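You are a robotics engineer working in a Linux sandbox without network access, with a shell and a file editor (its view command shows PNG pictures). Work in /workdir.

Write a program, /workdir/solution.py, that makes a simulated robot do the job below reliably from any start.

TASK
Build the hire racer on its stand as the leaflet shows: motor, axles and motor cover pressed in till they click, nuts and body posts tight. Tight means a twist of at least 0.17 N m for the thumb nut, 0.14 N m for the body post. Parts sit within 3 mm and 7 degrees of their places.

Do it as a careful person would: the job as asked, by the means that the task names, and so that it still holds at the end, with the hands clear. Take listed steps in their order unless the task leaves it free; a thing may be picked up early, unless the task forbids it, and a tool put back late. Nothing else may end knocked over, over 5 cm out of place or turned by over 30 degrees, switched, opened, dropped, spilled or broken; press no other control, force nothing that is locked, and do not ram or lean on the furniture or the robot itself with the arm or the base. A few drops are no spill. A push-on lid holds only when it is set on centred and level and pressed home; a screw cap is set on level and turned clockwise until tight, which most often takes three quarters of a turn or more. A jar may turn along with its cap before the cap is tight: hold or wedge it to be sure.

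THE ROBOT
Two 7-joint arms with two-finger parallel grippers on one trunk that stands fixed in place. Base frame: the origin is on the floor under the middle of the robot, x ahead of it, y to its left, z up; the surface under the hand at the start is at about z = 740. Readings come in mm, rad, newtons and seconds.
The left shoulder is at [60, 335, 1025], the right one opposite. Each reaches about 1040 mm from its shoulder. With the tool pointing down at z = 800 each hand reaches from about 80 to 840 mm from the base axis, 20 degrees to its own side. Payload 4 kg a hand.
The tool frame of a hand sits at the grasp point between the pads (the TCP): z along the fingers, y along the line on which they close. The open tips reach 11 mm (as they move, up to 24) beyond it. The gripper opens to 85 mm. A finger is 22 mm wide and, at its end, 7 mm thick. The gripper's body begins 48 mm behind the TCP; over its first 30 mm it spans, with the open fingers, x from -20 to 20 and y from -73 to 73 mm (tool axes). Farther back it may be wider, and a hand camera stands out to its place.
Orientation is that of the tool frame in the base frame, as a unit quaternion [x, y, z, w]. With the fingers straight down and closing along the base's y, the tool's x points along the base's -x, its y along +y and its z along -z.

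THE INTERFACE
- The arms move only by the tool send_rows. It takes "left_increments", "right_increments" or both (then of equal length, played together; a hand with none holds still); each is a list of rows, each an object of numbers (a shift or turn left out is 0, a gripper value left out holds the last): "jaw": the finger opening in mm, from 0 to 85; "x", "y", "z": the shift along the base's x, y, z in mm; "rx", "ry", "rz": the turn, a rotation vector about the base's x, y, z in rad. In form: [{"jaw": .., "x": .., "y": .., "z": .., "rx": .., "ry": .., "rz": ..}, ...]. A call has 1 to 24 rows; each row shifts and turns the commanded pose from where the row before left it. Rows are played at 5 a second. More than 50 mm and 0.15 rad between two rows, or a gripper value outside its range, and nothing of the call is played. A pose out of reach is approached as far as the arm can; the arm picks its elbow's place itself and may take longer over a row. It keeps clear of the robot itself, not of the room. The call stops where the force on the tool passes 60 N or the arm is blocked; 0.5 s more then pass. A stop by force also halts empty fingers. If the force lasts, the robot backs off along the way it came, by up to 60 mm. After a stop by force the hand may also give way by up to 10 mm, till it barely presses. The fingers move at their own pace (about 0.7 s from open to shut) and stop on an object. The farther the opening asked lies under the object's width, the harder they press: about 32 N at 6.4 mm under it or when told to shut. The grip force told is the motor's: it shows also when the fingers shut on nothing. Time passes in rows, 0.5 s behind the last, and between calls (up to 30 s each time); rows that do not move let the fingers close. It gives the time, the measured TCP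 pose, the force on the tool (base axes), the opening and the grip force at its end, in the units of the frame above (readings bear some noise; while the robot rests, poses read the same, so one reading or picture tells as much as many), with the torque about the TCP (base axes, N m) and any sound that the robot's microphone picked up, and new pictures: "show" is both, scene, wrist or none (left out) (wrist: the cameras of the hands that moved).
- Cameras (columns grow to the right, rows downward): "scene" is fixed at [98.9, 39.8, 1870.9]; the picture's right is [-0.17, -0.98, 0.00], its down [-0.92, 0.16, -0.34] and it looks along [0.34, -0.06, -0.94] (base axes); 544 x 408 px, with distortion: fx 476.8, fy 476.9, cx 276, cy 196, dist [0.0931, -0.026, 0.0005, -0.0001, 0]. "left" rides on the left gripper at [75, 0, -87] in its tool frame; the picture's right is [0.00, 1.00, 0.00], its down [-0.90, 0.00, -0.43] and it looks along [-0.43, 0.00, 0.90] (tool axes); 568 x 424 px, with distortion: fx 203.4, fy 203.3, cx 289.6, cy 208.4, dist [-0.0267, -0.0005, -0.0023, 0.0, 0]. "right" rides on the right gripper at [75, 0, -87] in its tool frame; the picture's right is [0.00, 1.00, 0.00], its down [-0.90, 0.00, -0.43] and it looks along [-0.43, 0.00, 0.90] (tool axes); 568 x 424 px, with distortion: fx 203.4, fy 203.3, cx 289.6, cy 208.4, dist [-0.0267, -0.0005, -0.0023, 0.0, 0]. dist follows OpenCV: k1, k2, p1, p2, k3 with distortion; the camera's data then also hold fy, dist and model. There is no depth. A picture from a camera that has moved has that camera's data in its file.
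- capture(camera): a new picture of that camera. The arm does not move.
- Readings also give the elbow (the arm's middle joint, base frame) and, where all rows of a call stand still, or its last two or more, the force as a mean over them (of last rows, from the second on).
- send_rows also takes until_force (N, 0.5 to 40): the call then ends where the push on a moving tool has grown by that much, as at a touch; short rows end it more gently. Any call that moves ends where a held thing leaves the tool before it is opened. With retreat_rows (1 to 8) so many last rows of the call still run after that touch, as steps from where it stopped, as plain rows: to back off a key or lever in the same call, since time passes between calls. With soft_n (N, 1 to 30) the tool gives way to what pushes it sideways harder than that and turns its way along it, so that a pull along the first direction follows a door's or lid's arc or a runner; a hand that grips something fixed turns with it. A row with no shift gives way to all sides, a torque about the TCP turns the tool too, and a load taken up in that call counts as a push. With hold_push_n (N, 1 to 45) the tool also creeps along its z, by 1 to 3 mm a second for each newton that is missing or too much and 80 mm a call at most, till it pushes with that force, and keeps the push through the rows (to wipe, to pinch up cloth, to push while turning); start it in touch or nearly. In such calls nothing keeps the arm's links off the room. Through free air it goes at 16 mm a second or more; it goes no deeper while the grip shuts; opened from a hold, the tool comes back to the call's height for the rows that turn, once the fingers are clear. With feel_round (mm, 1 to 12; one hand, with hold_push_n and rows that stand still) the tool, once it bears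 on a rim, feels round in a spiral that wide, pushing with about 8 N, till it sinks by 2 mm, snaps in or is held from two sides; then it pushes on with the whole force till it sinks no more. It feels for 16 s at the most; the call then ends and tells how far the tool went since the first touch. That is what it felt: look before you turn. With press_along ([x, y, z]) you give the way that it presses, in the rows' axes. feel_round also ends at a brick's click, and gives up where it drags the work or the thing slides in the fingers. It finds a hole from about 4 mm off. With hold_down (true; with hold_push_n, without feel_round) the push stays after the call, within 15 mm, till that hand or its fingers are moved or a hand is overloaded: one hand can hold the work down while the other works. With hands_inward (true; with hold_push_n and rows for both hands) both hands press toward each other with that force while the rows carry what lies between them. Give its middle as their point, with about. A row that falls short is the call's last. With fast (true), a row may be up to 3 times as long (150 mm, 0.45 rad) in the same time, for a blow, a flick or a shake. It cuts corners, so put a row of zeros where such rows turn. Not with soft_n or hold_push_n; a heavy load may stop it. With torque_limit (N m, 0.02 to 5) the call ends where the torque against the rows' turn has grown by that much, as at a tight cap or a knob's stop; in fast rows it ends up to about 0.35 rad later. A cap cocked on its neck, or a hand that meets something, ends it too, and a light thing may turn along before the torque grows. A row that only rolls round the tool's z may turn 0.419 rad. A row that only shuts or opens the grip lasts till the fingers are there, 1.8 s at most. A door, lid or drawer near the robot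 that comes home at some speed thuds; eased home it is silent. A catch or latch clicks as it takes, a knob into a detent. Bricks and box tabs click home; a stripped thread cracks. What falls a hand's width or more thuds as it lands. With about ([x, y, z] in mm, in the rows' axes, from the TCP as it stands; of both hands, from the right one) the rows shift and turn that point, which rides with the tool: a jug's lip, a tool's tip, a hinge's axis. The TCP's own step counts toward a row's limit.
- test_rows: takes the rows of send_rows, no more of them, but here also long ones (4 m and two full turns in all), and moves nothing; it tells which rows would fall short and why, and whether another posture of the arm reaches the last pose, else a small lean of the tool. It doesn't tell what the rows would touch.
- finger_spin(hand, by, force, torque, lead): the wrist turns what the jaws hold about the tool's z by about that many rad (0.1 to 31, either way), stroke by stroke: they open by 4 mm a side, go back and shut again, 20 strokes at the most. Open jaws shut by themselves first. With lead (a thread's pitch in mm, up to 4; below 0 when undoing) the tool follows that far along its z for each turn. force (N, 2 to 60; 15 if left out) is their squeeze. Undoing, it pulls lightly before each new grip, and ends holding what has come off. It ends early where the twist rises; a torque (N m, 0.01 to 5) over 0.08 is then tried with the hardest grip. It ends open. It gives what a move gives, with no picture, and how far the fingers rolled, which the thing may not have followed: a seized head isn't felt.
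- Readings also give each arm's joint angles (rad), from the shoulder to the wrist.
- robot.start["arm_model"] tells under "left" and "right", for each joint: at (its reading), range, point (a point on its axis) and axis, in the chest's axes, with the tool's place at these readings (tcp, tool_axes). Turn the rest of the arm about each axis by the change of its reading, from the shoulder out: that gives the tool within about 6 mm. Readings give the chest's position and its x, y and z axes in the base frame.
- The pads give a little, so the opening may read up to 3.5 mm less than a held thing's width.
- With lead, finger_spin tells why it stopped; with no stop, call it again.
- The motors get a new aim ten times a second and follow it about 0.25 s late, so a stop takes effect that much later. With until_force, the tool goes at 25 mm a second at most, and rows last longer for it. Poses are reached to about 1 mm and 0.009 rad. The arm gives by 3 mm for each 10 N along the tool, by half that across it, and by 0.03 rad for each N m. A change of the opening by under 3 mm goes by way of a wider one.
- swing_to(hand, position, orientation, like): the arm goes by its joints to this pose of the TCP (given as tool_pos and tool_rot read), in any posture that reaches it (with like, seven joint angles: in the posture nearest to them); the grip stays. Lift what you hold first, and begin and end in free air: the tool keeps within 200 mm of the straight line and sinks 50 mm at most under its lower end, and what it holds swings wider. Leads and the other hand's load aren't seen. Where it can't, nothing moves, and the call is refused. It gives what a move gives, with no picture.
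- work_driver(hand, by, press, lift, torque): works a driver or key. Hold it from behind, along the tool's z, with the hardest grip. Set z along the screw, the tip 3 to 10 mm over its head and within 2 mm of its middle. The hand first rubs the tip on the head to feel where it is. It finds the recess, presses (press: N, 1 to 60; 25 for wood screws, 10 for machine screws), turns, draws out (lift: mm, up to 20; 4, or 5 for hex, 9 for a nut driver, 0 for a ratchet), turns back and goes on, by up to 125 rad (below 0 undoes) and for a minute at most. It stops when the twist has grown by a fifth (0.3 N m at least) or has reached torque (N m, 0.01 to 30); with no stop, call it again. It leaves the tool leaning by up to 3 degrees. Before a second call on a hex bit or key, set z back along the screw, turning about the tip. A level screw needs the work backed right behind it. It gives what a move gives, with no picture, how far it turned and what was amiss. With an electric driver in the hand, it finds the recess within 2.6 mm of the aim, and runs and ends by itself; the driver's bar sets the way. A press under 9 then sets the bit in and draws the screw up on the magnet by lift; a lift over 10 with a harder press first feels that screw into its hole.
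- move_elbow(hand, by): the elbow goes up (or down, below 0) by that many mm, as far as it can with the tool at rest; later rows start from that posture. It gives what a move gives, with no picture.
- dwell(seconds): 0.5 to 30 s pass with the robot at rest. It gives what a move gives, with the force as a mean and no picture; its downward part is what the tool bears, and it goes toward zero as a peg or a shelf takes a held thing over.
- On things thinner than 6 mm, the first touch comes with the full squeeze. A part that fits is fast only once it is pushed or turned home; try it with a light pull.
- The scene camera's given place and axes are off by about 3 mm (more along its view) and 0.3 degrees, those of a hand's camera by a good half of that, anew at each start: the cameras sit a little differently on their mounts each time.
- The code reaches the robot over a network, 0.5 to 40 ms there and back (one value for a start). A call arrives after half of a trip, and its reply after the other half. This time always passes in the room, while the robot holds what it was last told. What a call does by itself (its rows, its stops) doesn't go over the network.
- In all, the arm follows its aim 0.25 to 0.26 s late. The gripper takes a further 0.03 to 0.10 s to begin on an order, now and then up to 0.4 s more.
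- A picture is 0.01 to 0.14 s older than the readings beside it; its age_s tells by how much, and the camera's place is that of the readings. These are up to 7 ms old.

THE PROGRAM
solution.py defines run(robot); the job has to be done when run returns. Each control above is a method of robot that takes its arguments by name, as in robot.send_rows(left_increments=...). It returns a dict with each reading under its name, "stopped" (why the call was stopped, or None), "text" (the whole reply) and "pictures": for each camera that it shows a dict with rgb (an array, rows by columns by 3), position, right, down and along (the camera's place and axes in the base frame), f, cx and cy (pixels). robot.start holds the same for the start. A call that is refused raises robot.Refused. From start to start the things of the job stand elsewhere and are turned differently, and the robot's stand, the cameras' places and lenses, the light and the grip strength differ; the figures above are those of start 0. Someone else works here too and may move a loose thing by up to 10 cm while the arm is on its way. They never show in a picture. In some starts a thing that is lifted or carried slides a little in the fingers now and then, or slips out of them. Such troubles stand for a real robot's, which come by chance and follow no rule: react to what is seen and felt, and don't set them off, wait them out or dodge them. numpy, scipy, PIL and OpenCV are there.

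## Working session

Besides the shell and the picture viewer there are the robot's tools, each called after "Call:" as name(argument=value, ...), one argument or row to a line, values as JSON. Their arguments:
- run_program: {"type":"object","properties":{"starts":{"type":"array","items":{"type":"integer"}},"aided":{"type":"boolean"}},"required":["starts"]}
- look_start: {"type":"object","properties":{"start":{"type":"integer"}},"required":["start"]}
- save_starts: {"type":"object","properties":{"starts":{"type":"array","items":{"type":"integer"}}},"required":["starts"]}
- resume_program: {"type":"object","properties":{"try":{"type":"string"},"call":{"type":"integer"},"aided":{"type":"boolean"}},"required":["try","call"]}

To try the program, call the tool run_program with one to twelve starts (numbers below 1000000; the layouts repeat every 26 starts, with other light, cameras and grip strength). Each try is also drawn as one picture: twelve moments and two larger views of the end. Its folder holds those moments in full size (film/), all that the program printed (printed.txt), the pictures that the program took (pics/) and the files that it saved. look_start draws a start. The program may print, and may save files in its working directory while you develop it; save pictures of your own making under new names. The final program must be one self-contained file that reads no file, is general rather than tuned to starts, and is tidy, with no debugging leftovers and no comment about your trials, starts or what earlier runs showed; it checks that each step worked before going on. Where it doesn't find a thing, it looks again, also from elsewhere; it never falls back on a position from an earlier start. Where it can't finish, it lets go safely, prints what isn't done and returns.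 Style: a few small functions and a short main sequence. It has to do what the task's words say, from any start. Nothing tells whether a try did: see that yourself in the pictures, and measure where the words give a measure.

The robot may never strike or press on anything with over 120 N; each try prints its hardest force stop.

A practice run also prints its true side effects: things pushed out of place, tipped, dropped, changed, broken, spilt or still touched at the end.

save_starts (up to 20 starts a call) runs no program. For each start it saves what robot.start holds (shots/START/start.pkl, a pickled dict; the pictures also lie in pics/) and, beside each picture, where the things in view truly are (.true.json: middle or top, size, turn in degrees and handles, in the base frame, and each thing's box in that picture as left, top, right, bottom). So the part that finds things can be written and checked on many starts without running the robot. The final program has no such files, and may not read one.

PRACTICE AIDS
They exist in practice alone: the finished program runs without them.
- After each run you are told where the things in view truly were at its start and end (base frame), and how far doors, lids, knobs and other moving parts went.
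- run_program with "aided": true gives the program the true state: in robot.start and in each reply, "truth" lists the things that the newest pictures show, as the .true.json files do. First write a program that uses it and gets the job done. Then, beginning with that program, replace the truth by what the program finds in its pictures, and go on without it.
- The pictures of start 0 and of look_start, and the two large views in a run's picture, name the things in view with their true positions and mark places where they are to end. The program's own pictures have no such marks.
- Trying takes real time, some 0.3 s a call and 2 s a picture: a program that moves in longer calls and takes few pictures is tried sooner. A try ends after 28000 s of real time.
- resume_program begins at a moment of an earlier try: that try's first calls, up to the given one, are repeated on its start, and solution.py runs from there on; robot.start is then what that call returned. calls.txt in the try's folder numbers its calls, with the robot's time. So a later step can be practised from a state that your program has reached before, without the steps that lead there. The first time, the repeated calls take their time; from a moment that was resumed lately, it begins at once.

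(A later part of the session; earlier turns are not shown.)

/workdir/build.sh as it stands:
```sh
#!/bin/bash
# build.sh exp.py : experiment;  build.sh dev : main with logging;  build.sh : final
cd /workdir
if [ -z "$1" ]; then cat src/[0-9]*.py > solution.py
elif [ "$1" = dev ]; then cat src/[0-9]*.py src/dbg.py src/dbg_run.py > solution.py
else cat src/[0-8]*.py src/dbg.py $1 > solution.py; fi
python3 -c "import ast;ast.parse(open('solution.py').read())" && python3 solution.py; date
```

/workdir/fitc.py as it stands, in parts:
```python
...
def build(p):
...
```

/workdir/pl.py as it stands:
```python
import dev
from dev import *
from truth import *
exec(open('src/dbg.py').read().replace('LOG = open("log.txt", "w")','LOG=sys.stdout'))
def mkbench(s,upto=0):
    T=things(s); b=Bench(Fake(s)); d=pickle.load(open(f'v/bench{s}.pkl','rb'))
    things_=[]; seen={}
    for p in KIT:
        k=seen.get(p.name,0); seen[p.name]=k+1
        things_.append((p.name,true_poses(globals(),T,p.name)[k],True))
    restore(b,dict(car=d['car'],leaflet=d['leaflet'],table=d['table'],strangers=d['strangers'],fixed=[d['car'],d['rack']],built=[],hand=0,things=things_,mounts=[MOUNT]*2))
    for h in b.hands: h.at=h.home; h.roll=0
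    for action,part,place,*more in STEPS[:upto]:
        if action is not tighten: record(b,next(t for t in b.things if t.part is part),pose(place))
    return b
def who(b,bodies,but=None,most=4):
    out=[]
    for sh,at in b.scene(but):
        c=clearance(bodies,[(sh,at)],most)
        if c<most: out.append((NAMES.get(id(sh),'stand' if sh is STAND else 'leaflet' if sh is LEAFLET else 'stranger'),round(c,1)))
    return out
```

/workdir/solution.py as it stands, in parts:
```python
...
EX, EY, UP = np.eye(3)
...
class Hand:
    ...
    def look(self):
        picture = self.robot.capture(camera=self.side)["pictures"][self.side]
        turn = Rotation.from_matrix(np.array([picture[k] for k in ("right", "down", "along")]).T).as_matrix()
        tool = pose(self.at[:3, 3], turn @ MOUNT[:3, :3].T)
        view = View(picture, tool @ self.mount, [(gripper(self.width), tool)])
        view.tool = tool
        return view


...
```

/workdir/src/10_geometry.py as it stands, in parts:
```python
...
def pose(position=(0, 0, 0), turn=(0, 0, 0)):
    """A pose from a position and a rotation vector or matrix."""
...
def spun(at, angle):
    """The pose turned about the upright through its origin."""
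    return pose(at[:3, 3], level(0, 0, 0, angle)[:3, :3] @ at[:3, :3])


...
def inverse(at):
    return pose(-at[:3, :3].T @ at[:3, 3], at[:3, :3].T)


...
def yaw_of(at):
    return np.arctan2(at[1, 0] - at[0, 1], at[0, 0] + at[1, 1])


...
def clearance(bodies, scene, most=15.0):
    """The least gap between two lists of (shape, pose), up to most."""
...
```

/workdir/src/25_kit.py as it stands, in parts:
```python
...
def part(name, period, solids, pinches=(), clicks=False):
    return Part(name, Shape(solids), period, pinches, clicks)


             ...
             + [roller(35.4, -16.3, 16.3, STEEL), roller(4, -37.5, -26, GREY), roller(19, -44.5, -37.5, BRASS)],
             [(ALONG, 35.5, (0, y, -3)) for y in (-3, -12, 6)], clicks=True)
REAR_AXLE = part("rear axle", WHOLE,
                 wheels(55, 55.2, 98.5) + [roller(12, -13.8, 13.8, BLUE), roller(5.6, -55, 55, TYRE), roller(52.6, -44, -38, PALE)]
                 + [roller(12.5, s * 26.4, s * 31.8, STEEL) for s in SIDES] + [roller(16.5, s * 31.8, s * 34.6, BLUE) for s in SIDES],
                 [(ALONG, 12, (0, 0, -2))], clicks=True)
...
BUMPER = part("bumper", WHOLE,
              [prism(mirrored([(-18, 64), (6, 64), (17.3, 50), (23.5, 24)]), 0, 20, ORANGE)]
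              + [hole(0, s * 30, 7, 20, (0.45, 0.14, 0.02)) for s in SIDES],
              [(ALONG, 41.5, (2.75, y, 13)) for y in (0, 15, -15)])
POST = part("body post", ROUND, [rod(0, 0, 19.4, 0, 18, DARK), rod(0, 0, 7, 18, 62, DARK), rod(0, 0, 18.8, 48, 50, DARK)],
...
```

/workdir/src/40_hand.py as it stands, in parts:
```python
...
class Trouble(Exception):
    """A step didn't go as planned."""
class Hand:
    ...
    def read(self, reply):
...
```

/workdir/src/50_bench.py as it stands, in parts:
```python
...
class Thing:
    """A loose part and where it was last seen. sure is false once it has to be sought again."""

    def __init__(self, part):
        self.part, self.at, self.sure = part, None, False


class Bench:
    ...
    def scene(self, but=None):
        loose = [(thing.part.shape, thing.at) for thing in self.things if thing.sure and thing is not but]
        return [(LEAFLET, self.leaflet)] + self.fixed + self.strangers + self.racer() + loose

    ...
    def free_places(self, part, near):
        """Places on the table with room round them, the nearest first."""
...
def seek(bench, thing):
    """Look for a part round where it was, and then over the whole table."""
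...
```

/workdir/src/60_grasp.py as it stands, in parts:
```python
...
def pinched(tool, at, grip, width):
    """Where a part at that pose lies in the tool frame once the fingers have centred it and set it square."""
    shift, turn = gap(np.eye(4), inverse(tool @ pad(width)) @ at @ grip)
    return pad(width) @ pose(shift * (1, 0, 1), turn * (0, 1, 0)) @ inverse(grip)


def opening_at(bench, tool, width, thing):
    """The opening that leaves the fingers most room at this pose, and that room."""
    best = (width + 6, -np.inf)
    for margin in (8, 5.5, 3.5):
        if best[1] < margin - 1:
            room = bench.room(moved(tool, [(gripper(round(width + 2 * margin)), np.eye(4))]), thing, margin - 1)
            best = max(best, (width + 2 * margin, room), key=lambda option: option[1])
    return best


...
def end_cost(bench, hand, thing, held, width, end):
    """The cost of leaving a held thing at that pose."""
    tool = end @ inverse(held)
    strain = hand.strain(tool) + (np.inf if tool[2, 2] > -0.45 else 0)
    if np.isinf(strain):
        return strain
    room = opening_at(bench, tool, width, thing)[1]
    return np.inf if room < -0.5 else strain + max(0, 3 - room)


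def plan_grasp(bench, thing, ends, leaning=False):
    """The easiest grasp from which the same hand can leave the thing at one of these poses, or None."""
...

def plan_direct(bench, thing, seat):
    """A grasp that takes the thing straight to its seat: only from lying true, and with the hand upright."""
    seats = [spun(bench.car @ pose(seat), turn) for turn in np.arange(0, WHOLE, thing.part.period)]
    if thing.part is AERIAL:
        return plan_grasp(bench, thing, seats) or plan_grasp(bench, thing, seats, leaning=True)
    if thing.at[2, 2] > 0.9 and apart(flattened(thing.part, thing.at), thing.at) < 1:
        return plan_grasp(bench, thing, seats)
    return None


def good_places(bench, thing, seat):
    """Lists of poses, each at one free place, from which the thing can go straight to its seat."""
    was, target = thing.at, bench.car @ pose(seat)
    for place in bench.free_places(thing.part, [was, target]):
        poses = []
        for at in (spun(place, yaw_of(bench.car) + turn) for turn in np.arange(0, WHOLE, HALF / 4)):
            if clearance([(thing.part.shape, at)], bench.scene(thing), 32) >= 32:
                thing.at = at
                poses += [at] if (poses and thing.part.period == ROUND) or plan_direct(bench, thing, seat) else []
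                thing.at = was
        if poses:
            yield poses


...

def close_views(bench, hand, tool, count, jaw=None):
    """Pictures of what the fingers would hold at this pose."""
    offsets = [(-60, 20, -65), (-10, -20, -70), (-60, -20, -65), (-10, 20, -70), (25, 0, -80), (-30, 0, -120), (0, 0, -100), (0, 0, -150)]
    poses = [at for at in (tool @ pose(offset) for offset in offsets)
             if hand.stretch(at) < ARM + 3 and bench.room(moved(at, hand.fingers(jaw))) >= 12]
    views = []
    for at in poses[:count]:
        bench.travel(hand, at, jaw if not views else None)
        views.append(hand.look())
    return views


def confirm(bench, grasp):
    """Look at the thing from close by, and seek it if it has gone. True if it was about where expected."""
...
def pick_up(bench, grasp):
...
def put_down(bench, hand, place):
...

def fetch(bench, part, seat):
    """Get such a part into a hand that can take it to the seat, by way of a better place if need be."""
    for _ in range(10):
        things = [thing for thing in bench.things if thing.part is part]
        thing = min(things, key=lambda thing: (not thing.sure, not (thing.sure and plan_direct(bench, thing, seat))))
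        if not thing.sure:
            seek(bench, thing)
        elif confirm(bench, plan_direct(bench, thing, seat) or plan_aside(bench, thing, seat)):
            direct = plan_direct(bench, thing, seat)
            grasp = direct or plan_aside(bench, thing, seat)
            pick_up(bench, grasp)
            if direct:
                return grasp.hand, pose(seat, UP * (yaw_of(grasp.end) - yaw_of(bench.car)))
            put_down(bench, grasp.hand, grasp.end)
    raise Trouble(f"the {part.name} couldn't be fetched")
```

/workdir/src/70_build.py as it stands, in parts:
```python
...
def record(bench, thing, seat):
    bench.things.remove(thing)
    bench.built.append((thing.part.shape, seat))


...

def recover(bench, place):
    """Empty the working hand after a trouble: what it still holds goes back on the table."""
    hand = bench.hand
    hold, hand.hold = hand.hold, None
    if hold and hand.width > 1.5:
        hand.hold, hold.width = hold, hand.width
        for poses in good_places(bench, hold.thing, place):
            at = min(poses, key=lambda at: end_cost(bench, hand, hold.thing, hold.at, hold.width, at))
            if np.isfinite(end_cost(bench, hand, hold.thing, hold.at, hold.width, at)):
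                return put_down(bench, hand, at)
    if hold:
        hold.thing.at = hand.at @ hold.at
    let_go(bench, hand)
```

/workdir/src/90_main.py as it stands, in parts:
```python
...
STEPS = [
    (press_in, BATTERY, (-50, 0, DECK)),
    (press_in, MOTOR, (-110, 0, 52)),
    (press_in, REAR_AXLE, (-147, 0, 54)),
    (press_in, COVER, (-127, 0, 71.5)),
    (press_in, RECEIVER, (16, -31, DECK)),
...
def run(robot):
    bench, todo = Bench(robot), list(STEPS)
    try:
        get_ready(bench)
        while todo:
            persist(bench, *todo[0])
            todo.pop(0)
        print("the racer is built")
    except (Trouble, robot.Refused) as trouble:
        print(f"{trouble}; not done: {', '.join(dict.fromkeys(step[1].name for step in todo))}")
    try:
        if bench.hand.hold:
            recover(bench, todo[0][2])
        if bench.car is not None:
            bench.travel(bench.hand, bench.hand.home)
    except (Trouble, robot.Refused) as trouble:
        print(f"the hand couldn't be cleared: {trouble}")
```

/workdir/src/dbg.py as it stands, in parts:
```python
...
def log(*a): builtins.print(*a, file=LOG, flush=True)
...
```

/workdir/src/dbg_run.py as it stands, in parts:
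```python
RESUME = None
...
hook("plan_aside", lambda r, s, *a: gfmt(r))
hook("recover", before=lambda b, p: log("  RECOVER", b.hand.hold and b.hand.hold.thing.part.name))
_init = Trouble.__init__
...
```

```bash
cd /workdir && python3 - <<'E'
def sub(p,*pairs):
    s=open(p).read()
    for a,b in zip(pairs[::2],pairs[1::2]):
        assert a in s,(p,a)
        s=s.replace(a,b)
    open(p,'w').write(s)
open('ed.py','w').write('''def sub(p,*pairs):
    p='/workdir/src/'+p if '/' not in p else p
    s=open(p).read()
    for a,b in zip(pairs[::2],pairs[1::2]):
        assert a in s,(p,a)
        s=s.replace(a,b)
    open(p,'w').write(s)
def between(p,a,b,new):
    p='/workdir/src/'+p if '/' not in p else p
    s=open(p).read(); i=s.index(a); j=s.index(b,i) if b else len(s)
    open(p,'w').write(s[:i]+new+s[j:])
''')
from ed import *
sub('25_kit.py',"(0, y, -3)) for y in (-3, -12, 6)]","(0, y, -3)) for y in (0, -12, 10)]",
 "(2.75, y, 13)","(2.75, y, 15.5)")
sub('50_bench.py','''    """A loose part and where it was last seen. sure is false once it has to be sought again."""

    def __init__(self, part):
        self.part, self.at, self.sure = part, None, False
''','''    """A loose part, its place on the car, and where it was last seen. sure is false once it has to be sought again."""

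    def __init__(self, part):
        self.part, self.at, self.sure = part, None, False
        self.place = next(step[2] for step in STEPS if step[1] is part)
''')
sub('60_grasp.py',"for margin in (8, 5.5, 3.5):","for margin in (8, 5.5, 3.5, 2.2):","np.inf if room < -0.5 else","np.inf if room < -1 else",
 "def plan_direct(bench, thing, seat):","def plan_direct(bench, thing):","spun(bench.car @ pose(seat), turn)","spun(bench.car @ pose(thing.place), turn)")
between('60_grasp.py','def good_places','def close_views','''def good_places(bench, thing):
    """Lists of poses, each at one free place, from which the thing can go straight to its seat."""
    was, taken = thing.at, bench.scene(thing) + [(step[1].shape, bench.car @ pose(step[2])) for step in STEPS]
    for spot in bench.free_places(thing.part, [was, bench.car @ pose(thing.place)]):
        poses = []
        for at in (spun(spot, yaw_of(bench.car) + turn) for turn in np.arange(0, WHOLE, HALF / 4)):
            if clearance([(thing.part.shape, at)], taken, 32) >= 32:
                thing.at = at
                poses += [at] if (poses and thing.part.period == ROUND) or plan_direct(bench, thing) else []
                thing.at = was
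        if poses:
            yield poses


def plan_aside(bench, thing):
    """A grasp, with the hand leaning if need be, that takes the thing to a better place."""
    for poses in itertools.islice(good_places(bench, thing), 0, 30, 3):
        grasp = plan_grasp(bench, thing, poses, leaning=True)
        if grasp:
            return grasp
    raise Trouble(f"there is no way to take the {thing.part.name}")


''')
between('60_grasp.py','def fetch(',None,'''def set_aside(bench, thing):
    grasp = plan_aside(bench, thing)
    pick_up(bench, grasp)
    put_down(bench, grasp.hand, grasp.end)


def make_room(bench, part, place):
    """Set aside what lies so near a part's seat that the part would meet it or shut it in."""
    body = [(part.shape, bench.car @ pose(place))]
    for thing in bench.things * 2:
        if thing.sure and thing.part is not part and clearance(body, [(thing.part.shape, thing.at)], 22) < 22:
            if confirm(bench, plan_aside(bench, thing)):
                set_aside(bench, thing)


def fetch(bench, part, place):
    """Get such a part into a hand that can take it to its seat, by way of a better place if need be."""
    make_room(bench, part, place)
    things = [thing for thing in bench.things if thing.part is part]
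    for thing in things:
        thing.place = place
    for _ in range(10):
        thing = min(things, key=lambda thing: (not thing.sure, not (thing.sure and plan_direct(bench, thing))))
        if not thing.sure:
            seek(bench, thing)
        elif confirm(bench, plan_direct(bench, thing) or plan_aside(bench, thing)):
            grasp = plan_direct(bench, thing)
            if grasp:
                pick_up(bench, grasp)
                return grasp.hand, pose(place, UP * (yaw_of(grasp.end) - yaw_of(bench.car)))
            set_aside(bench, thing)
    raise Trouble(f"the {part.name} couldn't be fetched")
''')
sub('70_build.py',"def recover(bench, place):","def recover(bench):","good_places(bench, hold.thing, place)","good_places(bench, hold.thing)")
sub('90_main.py',"recover(bench, place)","recover(bench)","recover(bench, todo[0][2])","recover(bench)")
sub('dbg_run.py','before=lambda b, p: log("  RECOVER"','before=lambda b: log("  RECOVER"')
E
cat > t3.py <<'E'
# offline planner test with true poses
from pl import *
import dev
def conf(b,g): return True
def aside(b,t):
    g=plan_aside(b,t); OUT.append(f"aside({t.part.name} {g.hand.side[0]} lean {np.degrees(np.arccos(min(1,-g.tool[2,2]))):.0f} open+{g.opening-g.width:.0f} {t.at[:2,3].round()}->{g.end[:2,3].round()})"); t.at=g.end; b.hand=g.hand
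def pick(b,g):
    b.hand=g.hand; held=pinched(g.tool,g.thing.at,g.grip,g.width); o,r=opening_at(b,g.end@inverse(held),g.width,g.thing); b.t=g.thing
    if (r<1.1 and g.thing.part not in(BUMPER,REAR_AXLE)) or r<-.5 or g.opening<g.width+10: OUT.append(f"{g.thing.part.name} {g.hand.side[0]} w{g.width} open+{g.opening-g.width:.0f} endroom {r:.1f}")
dev.confirm,dev.set_aside,dev.pick_up=conf,aside,pick
for s in map(int,sys.argv[1:]):
    b=mkbench(s); OUT=[]; t0=time.time()
    for action,part,place,*more in STEPS:
        if action is tighten: continue
        try: fetch(b,part,place)
        except Trouble as e: OUT.append('NOWAY '+str(e)); b.t=next(t for t in b.things if t.part is part)
        record(b,b.t,pose(place))
    print(s,round(time.time()-t0),'; '.join(OUT),flush=True)
E
export OMP_NUM_THREADS=1; (timeout 500 python3 t3.py 0 1 2 3 4 5 > v/o1.txt 2>&1 & timeout 500 python3 t3.py 6 7 8 9 10 11 > v/o2.txt 2>&1; wait); cat v/o1.txt v/o2.txt
```

```text
0 15 aside(front axle l lean 0 open+16 [396. -85.]->[400. 325.]); aside(body post r lean 0 open+16 [ 645. -191.]->[400. -50.]); aside(motor cover r lean 12 open+16 [ 776. -408.]->[ 500. -300.]); battery brace l w12 open+7 endroom 6.3
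1 11 aside(thumb nut r lean 0 open+16 [ 675. -114.]->[ 475. -175.]); aside(thumb nut r lean 22 open+16 [ 839. -180.]->[ 575. -175.]); aside(body post r lean 12 open+16 [ 755. -158.]->[450.  25.]); aside(body post r lean 0 open+16 [ 656. -382.]->[ 550. -175.])
2 3 
3 15 aside(motor cover r lean 0 open+16 [667. -57.]->[ 450. -200.]); aside(body post r lean 0 open+16 [ 671. -158.]->[425. 175.]); aside(receiver l lean 32 open+16 [845. 290.]->[650. 275.]); battery brace l w12 open+7 endroom 6.3; aside(bumper l lean 0 open+16 [666. 134.]->[625. 300.]); aside(body post r lean 0 open+16 [ 623. -163.]->[450.  25.])
4 16 aside(front axle l lean 0 open+16 [448.  -2.]->[525. 350.]); aside(bumper l lean 12 open+16 [811. 367.]->[650. 275.]); aside(body post r lean 0 open+16 [ 631. -442.]->[ 550. -175.]); aside(body post r lean 0 open+16 [ 645. -162.]->[450.  25.])
5 19 aside(front axle r lean 0 open+16 [ 450. -200.]->[450. 225.]); aside(motor cover r lean 0 open+16 [ 688. -162.]->[ 425. -100.]); aside(receiver l lean 12 open+16 [759. 186.]->[675. 250.]); aside(thumb nut r lean 12 open+16 [ 782. -490.]->[ 600. -300.])
6 18 aside(front axle l lean 0 open+16 [435. -14.]->[525. 300.]); aside(receiver l lean 32 open+16 [785. 189.]->[550. 225.]); aside(body post r lean 0 open+16 [667. -47.]->[450.  25.]); aside(bumper l lean 12 open+16 [791. 319.]->[650. 250.]); aside(body post r lean 0 open+16 [ 539. -277.]->[450. -75.])
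7 13 aside(battery l lean 15 open+16 [811. 187.]->[675. 300.]); aside(motor cover r lean 0 open+16 [ 494. -217.]->[ 525. -300.]); aside(body post r lean 0 open+16 [ 690. -217.]->[450. -25.]); aside(transponder l lean 22 open+16 [723.  15.]->[675. -25.]); aside(thumb nut r lean 12 open+16 [732. -84.]->[ 675. -275.])
8 9 aside(motor cover r lean 12 open+16 [697.  -9.]->[ 525. -250.]); aside(body post r lean 0 open+16 [ 607. -320.]->[450. -75.])
9 7 aside(thumb nut r lean 0 open+16 [ 473. -204.]->[425. -50.]); aside(body post r lean 0 open+16 [ 673. -297.]->[ 675. -100.]); aside(motor cover r lean 12 open+16 [ 787. -529.]->[ 550. -375.])
10 8 aside(body post r lean 0 open+16 [ 520. -281.]->[ 350. -325.]); aside(battery brace l lean 0 open+11 [338. -18.]->[275.  25.])
11 10 aside(body post r lean 0 open+16 [ 678. -250.]->[450. -75.]); aside(body post r lean 0 open+16 [ 694. -390.]->[675. -50.])
```

```bash
cd /workdir && python3 - <<'E'
from ed import *
between('60_grasp.py','def make_room(','def fetch(','''def in_the_way(bench, thing, part, place):
    """Whether the part would meet the thing on its way into its seat, or shut it in once there."""
    room = clearance([(part.shape, bench.car @ pose(place))], [(thing.part.shape, thing.at)], 30)
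    if room < 8 or room >= 30:
        return room < 8
    bench.built.append((part.shape, pose(place)))
    grasp = plan_direct(bench, thing)
    bench.built.pop()
    return grasp is None or grasp.opening < grasp.width + 10


def make_room(bench, part, place):
    for thing in bench.things * 2:
        if thing.sure and thing.part is not part and in_the_way(bench, thing, part, place):
            if confirm(bench, plan_aside(bench, thing)):
                set_aside(bench, thing)


''')
E
export OMP_NUM_THREADS=1; (timeout 500 python3 t3.py 0 1 2 3 4 5 > v/o1.txt 2>&1 & timeout 500 python3 t3.py 6 7 8 9 10 11 > v/o2.txt 2>&1; wait); cat v/o1.txt v/o2.txt | sed 's/ open+16//g'; ./build.sh dev
```

```text
0 12 aside(front axle l lean 0 [396. -85.]->[400. 325.]); aside(motor cover r lean 12 [ 776. -408.]->[ 500. -300.]); battery brace l w12 open+7 endroom 6.3
1 10 aside(thumb nut r lean 0 [ 675. -114.]->[ 475. -175.]); aside(thumb nut r lean 22 [ 839. -180.]->[ 575. -175.]); aside(body post r lean 12 [ 755. -158.]->[450.  25.]); aside(body post r lean 0 [ 656. -382.]->[ 550. -175.])
2 3 
3 18 aside(body post r lean 0 [ 671. -158.]->[ 500. -175.]); aside(body post r lean 0 [ 623. -163.]->[425. 175.]); aside(receiver l lean 32 [845. 290.]->[650. 275.]); aside(battery brace l lean 0 open+7 [445. 127.]->[425. 300.]); aside(bumper l lean 0 [666. 134.]->[625. 300.])
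4 17 aside(front axle l lean 0 [448.  -2.]->[525. 350.]); aside(body post r lean 0 [ 645. -162.]->[450.  25.]); aside(bumper l lean 12 [811. 367.]->[650. 275.]); aside(body post r lean 0 [ 631. -442.]->[ 550. -175.])
5 16 aside(front axle r lean 0 [ 450. -200.]->[450. 225.]); aside(receiver l lean 12 [759. 186.]->[675. 250.]); aside(thumb nut r lean 12 [ 782. -490.]->[ 600. -300.])
6 9 aside(receiver l lean 32 [785. 189.]->[650. 275.]); aside(bumper l lean 12 [791. 319.]->[650. 250.]); aside(body post r lean 0 [ 539. -277.]->[450. -75.])
7 11 aside(battery l lean 15 [811. 187.]->[675. 300.]); aside(motor cover r lean 0 [ 494. -217.]->[ 525. -300.]); aside(transponder l lean 22 [723.  15.]->[675. -25.]); aside(thumb nut r lean 12 [732. -84.]->[ 675. -275.])
8 9 aside(motor cover r lean 12 [697.  -9.]->[ 525. -250.]); aside(body post r lean 0 [ 607. -320.]->[450. -75.])
9 6 aside(motor cover r lean 12 [ 787. -529.]->[ 550. -375.])
10 7 aside(body post r lean 0 [ 520. -281.]->[ 350. -325.])
11 7 aside(body post r lean 0 [ 694. -390.]->[675. -50.])
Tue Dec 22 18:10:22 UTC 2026
```

Call:
run_program(
  starts=[2,0,13,14],
  aided=true,
)

```text
start 2: the program ran to its end; ended at 8 s after 5 calls; force stops 0; side effects: none; picture: runs/015_start2/film.png
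truly, at the start (base frame, mm): short battery middle [330.0, 174.0, 752.0], turned -74.0 degrees; steering servo middle [384.0, 446.0, 756.0], turned 138.0 degrees; speed controller middle [598.0, 182.0, 750.0], turned -87.0 degrees; radio receiver middle [326.0, 371.0, 748.0], turned 154.0 degrees; lap transponder middle [334.0, 297.0, 747.0], turned 12.0 degrees; battery brace middle [431.0, 279.0, 747.0], turned 4.0 degrees; foam bumper middle [484.0, 551.0, 750.0], turned 146.0 degrees; aerial tube middle [568.0, -177.0, 803.0], turned -92.0 degrees; electric motor middle [305.0, -188.0, 758.0], turned -77.0 degrees; rear axle middle [401.0, -347.0, 768.0], turned -95.0 degrees; front axle middle [307.0, -25.0, 766.0], turned -10.0 degrees; motor cover middle [434.0, -209.0, 748.0], turned 103.0 degrees; thumb nut middle [706.0, -372.0, 747.0], turned 172.0 degrees; thumb nut middle [415.0, -455.0, 747.0], turned 53.0 degrees; body post middle [332.0, -269.0, 771.0], turned 28.0 degrees; body post middle [717.0, -255.0, 771.0], turned 177.0 degrees
truly, at the end (base frame, mm): short battery middle [330.0, 174.0, 752.0], turned -74.0 degrees; steering servo middle [384.0, 446.0, 756.0], turned 138.0 degrees; speed controller middle [598.0, 182.0, 750.0], turned -87.0 degrees; radio receiver middle [326.0, 371.0, 748.0], turned 154.0 degrees; lap transponder middle [334.0, 297.0, 747.0], turned 12.0 degrees; battery brace middle [431.0, 279.0, 747.0], turned 4.0 degrees; foam bumper middle [484.0, 551.0, 750.0], turned 146.0 degrees; aerial tube middle [568.0, -177.0, 803.0], turned -92.0 degrees; electric motor middle [305.0, -188.0, 758.0], turned -77.0 degrees; rear axle middle [401.0, -347.0, 768.0], turned -95.0 degrees; front axle middle [307.0, -25.0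, 766.0], turned -10.0 degrees; motor cover middle [434.0, -209.0, 748.0], turned 103.0 degrees; thumb nut middle [706.0, -372.0, 747.0], turned 172.0 degrees; thumb nut middle [415.0, -455.0, 747.0], turned 53.0 degrees; body post middle [332.0, -269.0, 771.0], turned 28.0 degrees; body post middle [717.0, -255.0, 771.0], turned 177.0 degrees
vey(bench, wrist)
  File "solution.py", line 882, in survey
    views.append(hand.look())
                 ~~~~~~~~~^^
  File "solution.py", line 1486, in _look2
    v = _look(self)
  File "solution.py", line 786, in look
    picture = self.read(self.robot.capture(camera=self.side))["pictures"][self.side]
              ~~~~~~~~~^^^^^^^^^^^^^^^^^^^^^^^^^^^^^^^^^^^^^^
  File "solution.py", line 698, in read
    self.at = pose(reply[self.side + "_tool_pos"], Rotation.from_quat(reply[self.side + "_tool_rot"]).as_matrix())
                   ~~~~~^^^^^^^^^^^^^^^^^^^^^^^^^
KeyError: 'left_tool_pos'

start 0: the program ran to its end; ended at 8 s after 5 calls; force stops 0; side effects: none; picture: runs/015_start0/film.png
truly, at the start (base frame, mm): short battery middle [374.0, 379.0, 752.0], turned -146.0 degrees; steering servo middle [465.0, 302.0, 756.0], turned -95.0 degrees; speed controller middle [594.0, 160.0, 750.0], turned -120.0 degrees; radio receiver middle [493.0, 382.0, 748.0], turned 56.0 degrees; lap transponder middle [552.0, 327.0, 747.0], turned -158.0 degrees; battery brace middle [458.0, 121.0, 747.0], turned 93.0 degrees; foam bumper middle [765.0, 287.0, 750.0], turned 112.0 degrees; aerial tube middle [617.0, -264.0, 803.0], turned -95.0 degrees; electric motor middle [441.0, -309.0, 758.0], turned -68.0 degrees; rear axle middle [442.0, -436.0, 768.0], turned -70.0 degrees; front axle middle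 [396.0, -85.0, 766.0], turned -5.0 degrees; motor cover middle [776.0, -408.0, 748.0], turned -103.0 degrees; thumb nut middle [641.0, -60.0, 747.0], turned 57.0 degrees; thumb nut middle [363.0, -264.0, 747.0], turned -59.0 degrees; body post middle [419.0, -532.0, 771.0], turned -1.0 degrees; body post middle [645.0, -191.0, 771.0], turned 74.0 degrees
truly, at the end (base frame, mm): short battery middle [374.0, 379.0, 752.0], turned -146.0 degrees; steering servo middle [465.0, 302.0, 756.0], turned -95.0 degrees; speed controller middle [594.0, 160.0, 750.0], turned -120.0 degrees; radio receiver middle [493.0, 382.0, 748.0], turned 56.0 degrees; lap transponder middle [552.0, 327.0, 747.0], turned -158.0 degrees; battery brace middle [458.0, 121.0, 747.0], turned 93.0 degrees; foam bumper middle [765.0, 287.0, 750.0], turned 112.0 degrees; aerial tube middle [617.0, -264.0, 803.0], turned -95.0 degrees; electric motor middle [441.0, -309.0, 758.0], turned -68.0 degrees; rear axle middle [442.0, -436.0, 768.0], turned -70.0 degrees; front axle middle [396.0, -85.0, 766.0], turned -5.0 degrees; motor cover middle [776.0, -408.0, 748.0], turned -103.0 degrees; thumb nut middle [641.0, -60.0, 747.0], turned 57.0 degrees; thumb nut middle [363.0, -264.0, 747.0], turned -59.0 degrees; body post middle [419.0, -532.0, 771.0], turned -1.0 degrees; body post middle [645.0, -191.0, 771.0], turned 74.0 degrees
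vey(bench, wrist)
  File "solution.py", line 882, in survey
    views.append(hand.look())
                 ~~~~~~~~~^^
  File "solution.py", line 1486, in _look2
    v = _look(self)
  File "solution.py", line 786, in look
    picture = self.read(self.robot.capture(camera=self.side))["pictures"][self.side]
              ~~~~~~~~~^^^^^^^^^^^^^^^^^^^^^^^^^^^^^^^^^^^^^^
  File "solution.py", line 698, in read
    self.at = pose(reply[self.side + "_tool_pos"], Rotation.from_quat(reply[self.side + "_tool_rot"]).as_matrix())
                   ~~~~~^^^^^^^^^^^^^^^^^^^^^^^^^
KeyError: 'left_tool_pos'

start 13: the program ran to its end; ended at 8 s after 5 calls; force stops 0; side effects: none; picture: runs/015_start13/film.png
truly, at the start (base frame, mm): short battery middle [525.0, 304.0, 752.0], turned -15.0 degrees; steering servo middle [705.0, 255.0, 756.0], turned -12.0 degrees; speed controller middle [607.0, 215.0, 750.0], turned -50.0 degrees; radio receiver middle [579.0, 135.0, 748.0], turned 86.0 degrees; lap transponder middle [618.0, 313.0, 747.0], turned -149.0 degrees; battery brace middle [401.0, 179.0, 747.0], turned 67.0 degrees; foam bumper middle [355.0, 430.0, 750.0], turned -105.0 degrees; aerial tube middle [559.0, -243.0, 803.0], turned -90.0 degrees; electric motor middle [307.0, -284.0, 758.0], turned -80.0 degrees; rear axle middle [411.0, -379.0, 768.0], turned -87.0 degrees; front axle middle [318.0, -129.0, 766.0], turned -12.0 degrees; motor cover middle [427.0, -255.0, 748.0], turned -81.0 degrees; thumb nut middle [676.0, -257.0, 747.0], turned 119.0 degrees; thumb nut middle [478.0, -185.0, 749.0], turned -123.0 degrees; body post middle [599.0, -352.0, 771.0], turned -145.0 degrees; body post middle [422.0, -486.0, 771.0], turned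 -116.0 degrees
truly, at the end (base frame, mm): short battery middle [525.0, 304.0, 752.0], turned -15.0 degrees; steering servo middle [705.0, 255.0, 756.0], turned -12.0 degrees; speed controller middle [607.0, 215.0, 750.0], turned -50.0 degrees; radio receiver middle [579.0, 135.0, 748.0], turned 86.0 degrees; lap transponder middle [618.0, 313.0, 747.0], turned -149.0 degrees; battery brace middle [401.0, 179.0, 747.0], turned 67.0 degrees; foam bumper middle [355.0, 430.0, 750.0], turned -105.0 degrees; aerial tube middle [559.0, -243.0, 803.0], turned -90.0 degrees; electric motor middle [307.0, -284.0, 758.0], turned -80.0 degrees; rear axle middle [411.0, -379.0, 768.0], turned -87.0 degrees; front axle middle [318.0, -129.0, 766.0], turned -12.0 degrees; motor cover middle [427.0, -255.0, 748.0], turned -81.0 degrees; thumb nut middle [676.0, -257.0, 747.0], turned 119.0 degrees; thumb nut middle [478.0, -185.0, 749.0], turned -123.0 degrees; body post middle [599.0, -352.0, 771.0], turned -145.0 degrees; body post middle [422.0, -486.0, 771.0], turned -116.0 degrees
vey(bench, wrist)
  File "solution.py", line 882, in survey
    views.append(hand.look())
                 ~~~~~~~~~^^
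  File "solution.py", line 1486, in _look2
    v = _look(self)
  File "solution.py", line 786, in look
    picture = self.read(self.robot.capture(camera=self.side))["pictures"][self.side]
              ~~~~~~~~~^^^^^^^^^^^^^^^^^^^^^^^^^^^^^^^^^^^^^^
  File "solution.py", line 698, in read
    self.at = pose(reply[self.side + "_tool_pos"], Rotation.from_quat(reply[self.side + "_tool_rot"]).as_matrix())
                   ~~~~~^^^^^^^^^^^^^^^^^^^^^^^^^
KeyError: 'left_tool_pos'

start 14: the program ran to its end; ended at 9 s after 5 calls; force stops 0; side effects: none; picture: runs/015_start14/film.png
truly, at the start (base frame, mm): short battery middle [566.0, 172.0, 752.0], turned 127.0 degrees; steering servo middle [496.0, 269.0, 756.0], turned -121.0 degrees; speed controller middle [675.0, 123.0, 750.0], turned -121.0 degrees; radio receiver middle [470.0, 108.0, 748.0], turned -53.0 degrees; lap transponder middle [524.0, -216.0, 747.0], turned 27.0 degrees; battery brace middle [472.0, 5.0, 747.0], turned -139.0 degrees; foam bumper middle [747.0, 242.0, 750.0], turned -140.0 degrees; aerial tube middle [709.0, -343.0, 803.0], turned -90.0 degrees; electric motor middle [498.0, -381.0, 758.0], turned -112.0 degrees; rear axle middle [529.0, -497.0, 768.0], turned -81.0 degrees; front axle middle [462.0, -195.0, 766.0], turned 0.0 degrees; motor cover middle [604.0, -380.0, 748.0], turned -132.0 degrees; thumb nut middle [794.0, -409.0, 747.0], turned 26.0 degrees; thumb nut middle [784.0, -257.0, 747.0], turned -82.0 degrees; body post middle [519.0, -291.0, 771.0], turned 79.0 degrees; body post middle [643.0, -396.0, 751.0], turned -76.0 degrees
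truly, at the end (base frame, mm): short battery middle [566.0, 172.0, 752.0], turned 127.0 degrees; steering servo middle [496.0, 269.0, 756.0], turned -121.0 degrees; speed controller middle [675.0, 123.0, 750.0], turned -121.0 degrees; radio receiver middle [470.0, 108.0, 748.0], turned -53.0 degrees; lap transponder middle [524.0, -216.0, 747.0], turned 27.0 degrees; battery brace middle [472.0, 5.0, 747.0], turned -139.0 degrees; foam bumper middle [747.0, 242.0, 750.0], turned -140.0 degrees; aerial tube middle [709.0, -343.0, 803.0], turned -90.0 degrees; electric motor middle [498.0, -381.0, 758.0], turned -112.0 degrees; rear axle middle [529.0, -497.0, 768.0], turned -81.0 degrees; front axle middle [462.0, -195.0, 766.0], turned 0.0 degrees; motor cover middle [604.0, -380.0, 748.0], turned -132.0 degrees; thumb nut middle [794.0, -409.0, 747.0], turned 26.0 degrees; thumb nut middle [784.0, -257.0, 747.0], turned -82.0 degrees; body post middle [519.0, -291.0, 771.0], turned 79.0 degrees; body post middle [643.0, -396.0, 751.0], turned -76.0 degrees
vey(bench, wrist)
  File "solution.py", line 882, in survey
    views.append(hand.look())
                 ~~~~~~~~~^^
  File "solution.py", line 1486, in _look2
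    v = _look(self)
  File "solution.py", line 786, in look
    picture = self.read(self.robot.capture(camera=self.side))["pictures"][self.side]
              ~~~~~~~~~^^^^^^^^^^^^^^^^^^^^^^^^^^^^^^^^^^^^^^
  File "solution.py", line 698, in read
    self.at = pose(reply[self.side + "_tool_pos"], Rotation.from_quat(reply[self.side + "_tool_rot"]).as_matrix())
                   ~~~~~^^^^^^^^^^^^^^^^^^^^^^^^^
KeyError: 'left_tool_pos'
```

```bash
cd /workdir && python3 - <<'E'
from ed import *
sub('40_hand.py','picture = self.read(self.robot.capture(camera=self.side))["pictures"][self.side]','picture = self.robot.capture(camera=self.side)["pictures"][self.side]')
E
./build.sh dev; cat runs/015_start14/log.txt | cut -c1-330 | head -5
```

```text
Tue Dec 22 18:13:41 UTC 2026
    . 1 t=3 l swing_to [0 0 0 0]  {'position': [400.0 420.0 1040.0]} -> [399.3 420.4 1039.9 39.4 0.2] F=[0.1 0.0 0.8] M=[0.01 -0.02 -0.02] w=85.1 g=0.0 q7=2.75 
    . 2 t=7 r swing_to [0 0 0 0]  {'position': [400.0 -420.0 1040.0]} -> [400.5 -419.9 1039.6 -39.5 0.2] F=[1.0 0.7 -0.2] M=[-0.02 -0.02 0.01] w=85.0 g=0.0 q7=2.74 
    . 3 t=8 l 1r [0.7 -0.4 0.1 -0.0]   -> [401.2 420.2 1039.8 39.3 0.2] F=[0.0 0.5 0.6] M=[0.02 0.01 -0.02] w=85.1 g=0.0 q7=2.75 
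    . 4 t=9 l 2r [0 0 0.0 0]   -> [401.1 420.2 1039.9 39.3 0.2] F=[-0.1 -0.3 -1.1] M=[0.01 -0.02 -0.02] w=85.1 g=0.0 q7=2.75 
CRASH Traceback (most recent call last):
```

Call:
run_program(
  starts=[2],
  aided=true,
)

```text
start 2: the program ran to its end; ended at 1650 s after 1101 calls; force stops 0; side effects: none; picture: runs/016_start2/film.png
truly, at the start (base frame, mm): short battery middle [330.0, 174.0, 752.0], turned -74.0 degrees; steering servo middle [384.0, 446.0, 756.0], turned 138.0 degrees; speed controller middle [598.0, 182.0, 750.0], turned -87.0 degrees; radio receiver middle [326.0, 371.0, 748.0], turned 154.0 degrees; lap transponder middle [334.0, 297.0, 747.0], turned 12.0 degrees; battery brace middle [431.0, 279.0, 747.0], turned 4.0 degrees; foam bumper middle [484.0, 551.0, 750.0], turned 146.0 degrees; aerial tube middle [568.0, -177.0, 803.0], turned -92.0 degrees; electric motor middle [305.0, -188.0, 758.0], turned -77.0 degrees; rear axle middle [401.0, -347.0, 768.0], turned -95.0 degrees; front axle middle [307.0, -25.0, 766.0], turned -10.0 degrees; motor cover middle [434.0, -209.0, 748.0], turned 103.0 degrees; thumb nut middle [706.0, -372.0, 747.0], turned 172.0 degrees; thumb nut middle [415.0, -455.0, 747.0], turned 53.0 degrees; body post middle [332.0, -269.0, 771.0], turned 28.0 degrees; body post middle [717.0, -255.0, 771.0], turned 177.0 degrees
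truly, at the end (base frame, mm): short battery middle [470.0, 0.0, 785.0], turned -90.0 degrees; steering servo middle [470.0, 122.0, 789.0], turned -90.0 degrees; speed controller middle [441.0, 66.0, 783.0], turned -90.0 degrees; radio receiver middle [501.0, 65.0, 781.0], turned -90.0 degrees; lap transponder middle [427.0, 111.0, 780.0], turned -90.0 degrees; battery brace middle [470.0, -1.0, 805.0], turned -1.0 degrees; foam bumper middle [470.0, 201.0, 783.0], turned 180.0 degrees; aerial tube middle [650.0, 124.0, 743.0], turned 176.0 degrees; electric motor middle [478.0, -61.0, 792.0], turned -90.0 degrees; rear axle middle [469.0, -97.0, 794.0], turned -90.0 degrees; front axle middle [470.0, 158.0, 792.0], turned -90.0 degrees; motor cover middle [469.0, -77.0, 820.0], turned 90.0 degrees; thumb nut middle [529.0, -1.0, 809.0], turned 92.0 degrees; thumb nut middle [410.0, 0.0, 809.0], turned -19.0 degrees; body post middle [500.0, 197.0, 824.0], turned -61.0 degrees; body post middle [440.0, 198.0, 824.0], turned 123.0 degrees
the fingers missed the speed controller; trying again
the fingers missed the speed controller; trying again
the speed controller won't go in; trying again
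the aerial doesn't sit right; trying again
there is no way to take the aerial; trying again
there is no way to take the aerial; trying again
there is no way to take the aerial; trying again
there is no way to take the aerial; trying again
there is no way to take the aerial; trying again
the aerial can't be fitted; not done: aerial
```

```bash
cd /workdir && grep -v "^    [.l]" runs/016_start2/log.txt | cut -c1-170 | head -120
```

```text
  take_stock (40.2s): car [468.5 51.2 740.0 0.0 0.0 90.3] leaflet [665.4 132.7 740.0 0.0 0.0 8.0] rack [563.6 -252.4 740.0 -0.0 -0.0 -91.5] strangers [[368.0, -678.0], [4
    rear axle [399.7 -346.6 767.7 0.0 0.0 85.3]
    front axle [307.2 -22.1 765.6 0.0 0.0 170.3]
    battery [330.1 176.3 740.0 0.0 0.0 106.0]
    bumper [482.0 545.4 740.0 0.0 0.0 56.1]
    motor cover [432.7 -207.7 740.0 0.0 0.0 102.5]
    motor [294.4 -191.4 757.9 0.0 0.0 103.7]
    battery brace [429.3 279.1 740.0 0.0 0.0 92.6]
    speed controller [597.2 184.6 740.0 0.0 0.0 3.7]
    servo [385.6 443.3 740.0 0.0 0.0 -40.9]
    receiver [326.0 370.2 740.0 0.0 0.0 -15.9]
    transponder [332.9 297.5 740.0 0.0 0.0 3.3]
    thumb nut [412.9 -454.6 740.0 0.0 0.0 0.0]
    thumb nut [705.2 -370.9 740.0 0.0 0.0 0.0]
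    body post [715.7 -253.7 740.0 0.0 0.0 0.0]
    body post [330.7 -267.8 740.0 0.0 0.0 0.0]
    aerial [568.1 -172.4 748.1 0.4 2.1 -91.4]
  fit (0.4s): chassis share 0.61 moved [-1.3 -1.4 0.0 0.0 0.0 -0.3]
  fit (0.2s): chassis share 0.61 moved [-0.0 -0.0 0.0 0.0 0.0 -0.0]
  calibrate (0.7s): right mount [-1.4 -0.5 2.9 -0.1 0.2 0.1] car [469.9 50.0 740.0 0.0 0.0 89.9]
  fit (0.4s): chassis share 0.53 moved [0.3 0.1 0.0 0.0 0.0 0.1]
  fit (0.2s): chassis share 0.55 moved [0.0 0.0 0.0 0.0 0.0 -0.0]
  calibrate (0.7s): left mount [-1.8 0.4 -4.6 -0.2 0.2 0.1] car [469.8 50.3 740.0 0.0 0.0 90.1]
STEP 0 press_in battery t=112 call 56 cpu 42
  fit (0.0s): battery share 0.77 moved [-2.0 0.8 0.0 0.0 0.0 -0.5]
  fit (0.0s): battery share 0.05 moved [2.4 -0.0 0.0 0.0 0.0 -1.2]
  confirm (0.1s): True battery [330.0 174.1 740.0 0.0 0.0 105.5] err=[-0.0 0.1 0.1] yaw -0.5 truetilt 0
  GRASP left tool [330.0 174.1 771.6 -164.5 0.0] wrist -0.8 w 47 open 63 end [469.8 0.3 773.0 0.0 0.0 90.1]
  pick_up (0.1s): width 46.9 marks 205
  fit (0.0s): seen share 0.77 moved [-0.1 0.0 -0.0 -0.0 -0.0 -0.0]
  follow_slide (0.0s): moved [0.0 0.0 0.0 0.0 0.0 0.0] err=[0.3 0.0 -0.8] yaw 0.2 truetilt 0
  fit (0.1s): chassis share 0.55 moved [-0.5 -0.1 0.0 0.0 0.0 -0.2]
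  follow_car (0.1s): [469.9 49.8 740.0 0.0 0.0 89.9]
  height_over (0.0s): 0.0
  height_over (0.0s): -0.1
  fit (0.0s): battery share 0.77 moved [0.0 1.4 -3.0 -0.6 0.7 -0.4]
  check_seated (0.1s): [0.0, 1.4, -3.0, -0.6, 0.7, -0.4] seat err=[0.8 -0.2 0.1] yaw -0.1 truetilt 0
STEP 1 press_in motor t=148 call 92 cpu 43
  fit (0.0s): motor share 0.67 moved [1.5 -1.6 0.0 0.0 0.0 -1.2]
  fit (0.0s): motor share 0.11 moved [-1.6 1.2 0.0 0.0 0.0 3.5]
  fit (0.0s): motor share 0.56 moved [-1.5 1.7 0.0 0.0 0.0 -1.1]
  fit (0.0s): motor share 0.11 moved [1.6 -1.2 0.0 0.0 0.0 3.4]
  confirm (0.2s): True motor [295.6 -189.5 757.9 0.0 0.0 102.5] err=[-0.4 0.5 -0.1] yaw -0.5 truetilt 11
  GRASP left tool [295.6 -189.5 773.0 -167.5 0.0] wrist -1.4 w 35.5 open 51.5 end [469.7 -60.2 792.0 0.0 0.0 89.9]
  pick_up (0.1s): width 35.5 marks 242
  fit (0.0s): seen share 0.79 moved [0.0 0.0 -0.0 -0.0 -0.0 0.0]
  follow_slide (0.0s): moved [0.0 0.0 0.0 0.0 0.0 0.0] err=[-0.2 0.3 0.4] yaw 0.2 truetilt 11
  fit (0.1s): chassis share 0.55 moved [-0.4 0.3 0.0 0.0 0.0 -0.1]
  follow_car (0.1s): [469.5 49.4 740.0 0.0 0.0 89.9]
  height_over (0.0s): 19.8
  fit (0.0s): motor share 0.64 moved [1.0 0.3 -2.3 -1.1 -0.1 -0.2]
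  check_seated (0.1s): [1.0, 0.3, -2.3, -1.1, -0.1, -0.2] seat err=[0.5 0.4 0.0] yaw -0.1 truetilt 11
STEP 2 press_in rear axle t=185 call 126 cpu 43
  fit (0.1s): rear axle share 0.73 moved [-0.6 -1.1 0.0 0.0 0.0 -0.2]
  fit (0.1s): rear axle share 0.01 moved [-1.1 0.8 0.0 0.0 0.0 0.2]
  fit (0.1s): rear axle share 0.01 moved [2.3 3.2 2.1 -6.2 -0.9 -0.3]
  fit (0.1s): rear axle share 0.01 moved [0.1 2.5 -1.5 -4.5 2.8 -0.4]
  fit (0.1s): rear axle share 0.01 moved [1.3 2.7 2.2 -2.0 -0.9 -0.2]
  fit (0.1s): rear axle share 0.02 moved [2.3 1.1 1.1 0.6 8.3 0.1]
  fit (0.1s): rear axle share 0.65 moved [0.6 1.1 0.0 0.0 0.0 -0.2]
  fit (0.1s): rear axle share 0.00 moved [-1.3 1.6 0.0 0.0 0.0 -0.5]
  fit (0.1s): rear axle share 0.01 moved [-0.7 -3.1 -0.4 5.6 0.5 -0.0]
  fit (0.1s): rear axle share 0.02 moved [-4.6 -0.7 0.1 2.1 -1.3 -2.2]
  fit (0.1s): rear axle share 0.02 moved [-2.4 -1.2 0.5 1.4 0.0 1.4]
  fit (0.1s): rear axle share 0.02 moved [0.1 -2.2 2.1 -2.1 1.0 0.8]
  confirm (1.2s): True rear axle [400.7 -347.3 767.7 0.0 0.0 85.1] err=[-0.3 -0.3 -0.3] yaw 0.1 truetilt 7
  GRASP right tool [400.7 -347.3 785.2 175.1 0.0] wrist -0.0 w 12 open 28 end [469.2 -97.6 794.0 0.0 0.0 89.9]
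  pick_up (0.1s): width 12.5 marks 358
  fit (0.0s): seen share 0.85 moved [-0.0 0.0 0.0 0.0 0.0 -0.0]
  follow_slide (0.0s): moved [0.0 0.0 0.0 0.0 0.0 0.0] err=[-0.4 0.0 -0.3] yaw -0.2 truetilt 6
  fit (0.1s): chassis share 0.59 moved [0.5 -0.1 0.0 0.0 0.0 -0.0]
  follow_car (0.1s): [469.7 49.9 740.0 0.0 0.0 89.8]
  height_over (0.0s): 20.7
  height_over (0.0s): 20.7
  height_over (0.0s): 20.7
  height_over (0.0s): 20.7
  fit (0.0s): seen share 0.84 moved [-0.1 0.0 0.0 0.0 0.0 -0.1]
  follow_slide (0.0s): moved [0.0 0.0 0.0 0.0 0.0 0.0] err=[-0.5 -0.2 0.1] yaw -0.2 truetilt 6
  fit (0.1s): chassis share 0.60 moved [0.0 0.1 0.0 0.0 0.0 0.0]
  follow_car (0.1s): [469.6 49.9 740.0 0.0 0.0 89.9]
  height_over (0.0s): 20.3
  height_over (0.0s): 20.3
  height_over (0.0s): 20.3
  height_over (0.0s): 20.3
  fit (0.0s): seen share 0.84 moved [-0.1 0.0 -0.0 0.0 0.0 -0.1]
  follow_slide (0.0s): moved [0.0 0.0 0.0 0.0 0.0 0.0] err=[-0.7 -0.3 -0.7] yaw 0.2 truetilt 7
  fit (0.1s): chassis share 0.62 moved [-0.2 -0.1 0.0 0.0 0.0 -0.0]
  follow_car (0.1s): [469.7 49.7 740.0 0.0 0.0 89.9]
  height_over (0.0s): 20.3
  height_over (0.0s): 20.3
  height_over (0.0s): 20.3
  height_over (0.0s): 20.3
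  fit (0.0s): seen share 0.83 moved [-0.1 0.0 -0.0 0.0 0.0 -0.1]
  follow_slide (0.0s): moved [0.0 0.0 0.0 0.0 0.0 0.0] err=[0.4 0.4 -0.3] yaw 0.2 truetilt 6
  fit (0.1s): chassis share 0.60 moved [0.2 -0.1 0.0 0.0 0.0 0.1]
  follow_car (0.1s): [469.9 49.9 740.0 0.0 0.0 89.9]
  height_over (0.0s): 20.5
  height_over (0.0s): 20.5
  height_over (0.0s): 20.5
  height_over (0.0s): 20.5
  fit (0.0s): seen share 0.83 moved [-0.1 0.0 -0.0 0.0 0.0 -0.1]
  follow_slide (0.0s): moved [0.0 0.0 0.0 0.0 0.0 0.0] err=[-0.5 -0.3 -0.5] yaw -0.3 truetilt 6
  fit (0.1s): chassis share 0.61 moved [-0.3 0.2 0.0 0.0 0.0 -0.0]
  follow_car (0.1s): [469.7 49.6 740.0 0.0 0.0 89.9]
  height_over (0.0s): 19.3
  fit (0.0s): rear axle share 0.64 moved [1.0 -0.1 -1.1 0.7 -0.3 0.1]
  check_seated (0.1s): [1.0, -0.1, -1.1, 0.7, -0.3, 0.1] seat err=[-0.6 -0.4 0.0] yaw -0.1 truetilt 7
STEP 3 press_in motor cover t=267 call 211 cpu 46
  fit (0.0s): motor cover share 0.91 moved [-1.4 -1.6 0.0 0.0 0.0 0.4]
  fit (0.0s): motor cover share 0.34 moved [2.9 -3.1 0.0 0.0 0.0 0.3]
  confirm (0.2s): True motor cover [434.6 -208.7 740.0 0.0 0.0 102.9] err=[0.6 0.3 0.0] yaw -0.1 truetilt 0
  GRASP right tool [434.6 -208.7 768.9 102.9 0.0] wrist -1.7 w 16 open 32 end [469.4 -77.4 811.5 0.0 0.0 89.9]
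  pick_up (0.1s): width 16.2 marks 182
  fit (0.0s): seen share 0.82 moved [0.0 0.0 0.0 -0.0 -0.0 0.0]
  follow_slide (0.0s): moved [0.0 0.0 0.0 0.0 0.0 0.0] err=[-0.0 -0.9 -0.4] yaw 0.2 truetilt 0
  fit (0.1s): chassis share 0.67 moved [0.8 -0.1 0.0 0.0 0.0 0.1]
  follow_car (0.1s): [469.8 50.4 740.0 0.0 0.0 90.0]
  height_over (0.0s): 1.7
  fit (0.0s): motor cover share 0.55 moved [0.5 -0.3 -2.8 -0.1 0.9 -0.0]
  check_seated (0.1s): [0.5, -0.3, -2.8, -0.1, 0.9, -0.0] seat err=[-0.2 0.4 -0.5] yaw 0.0 truetilt 0
```

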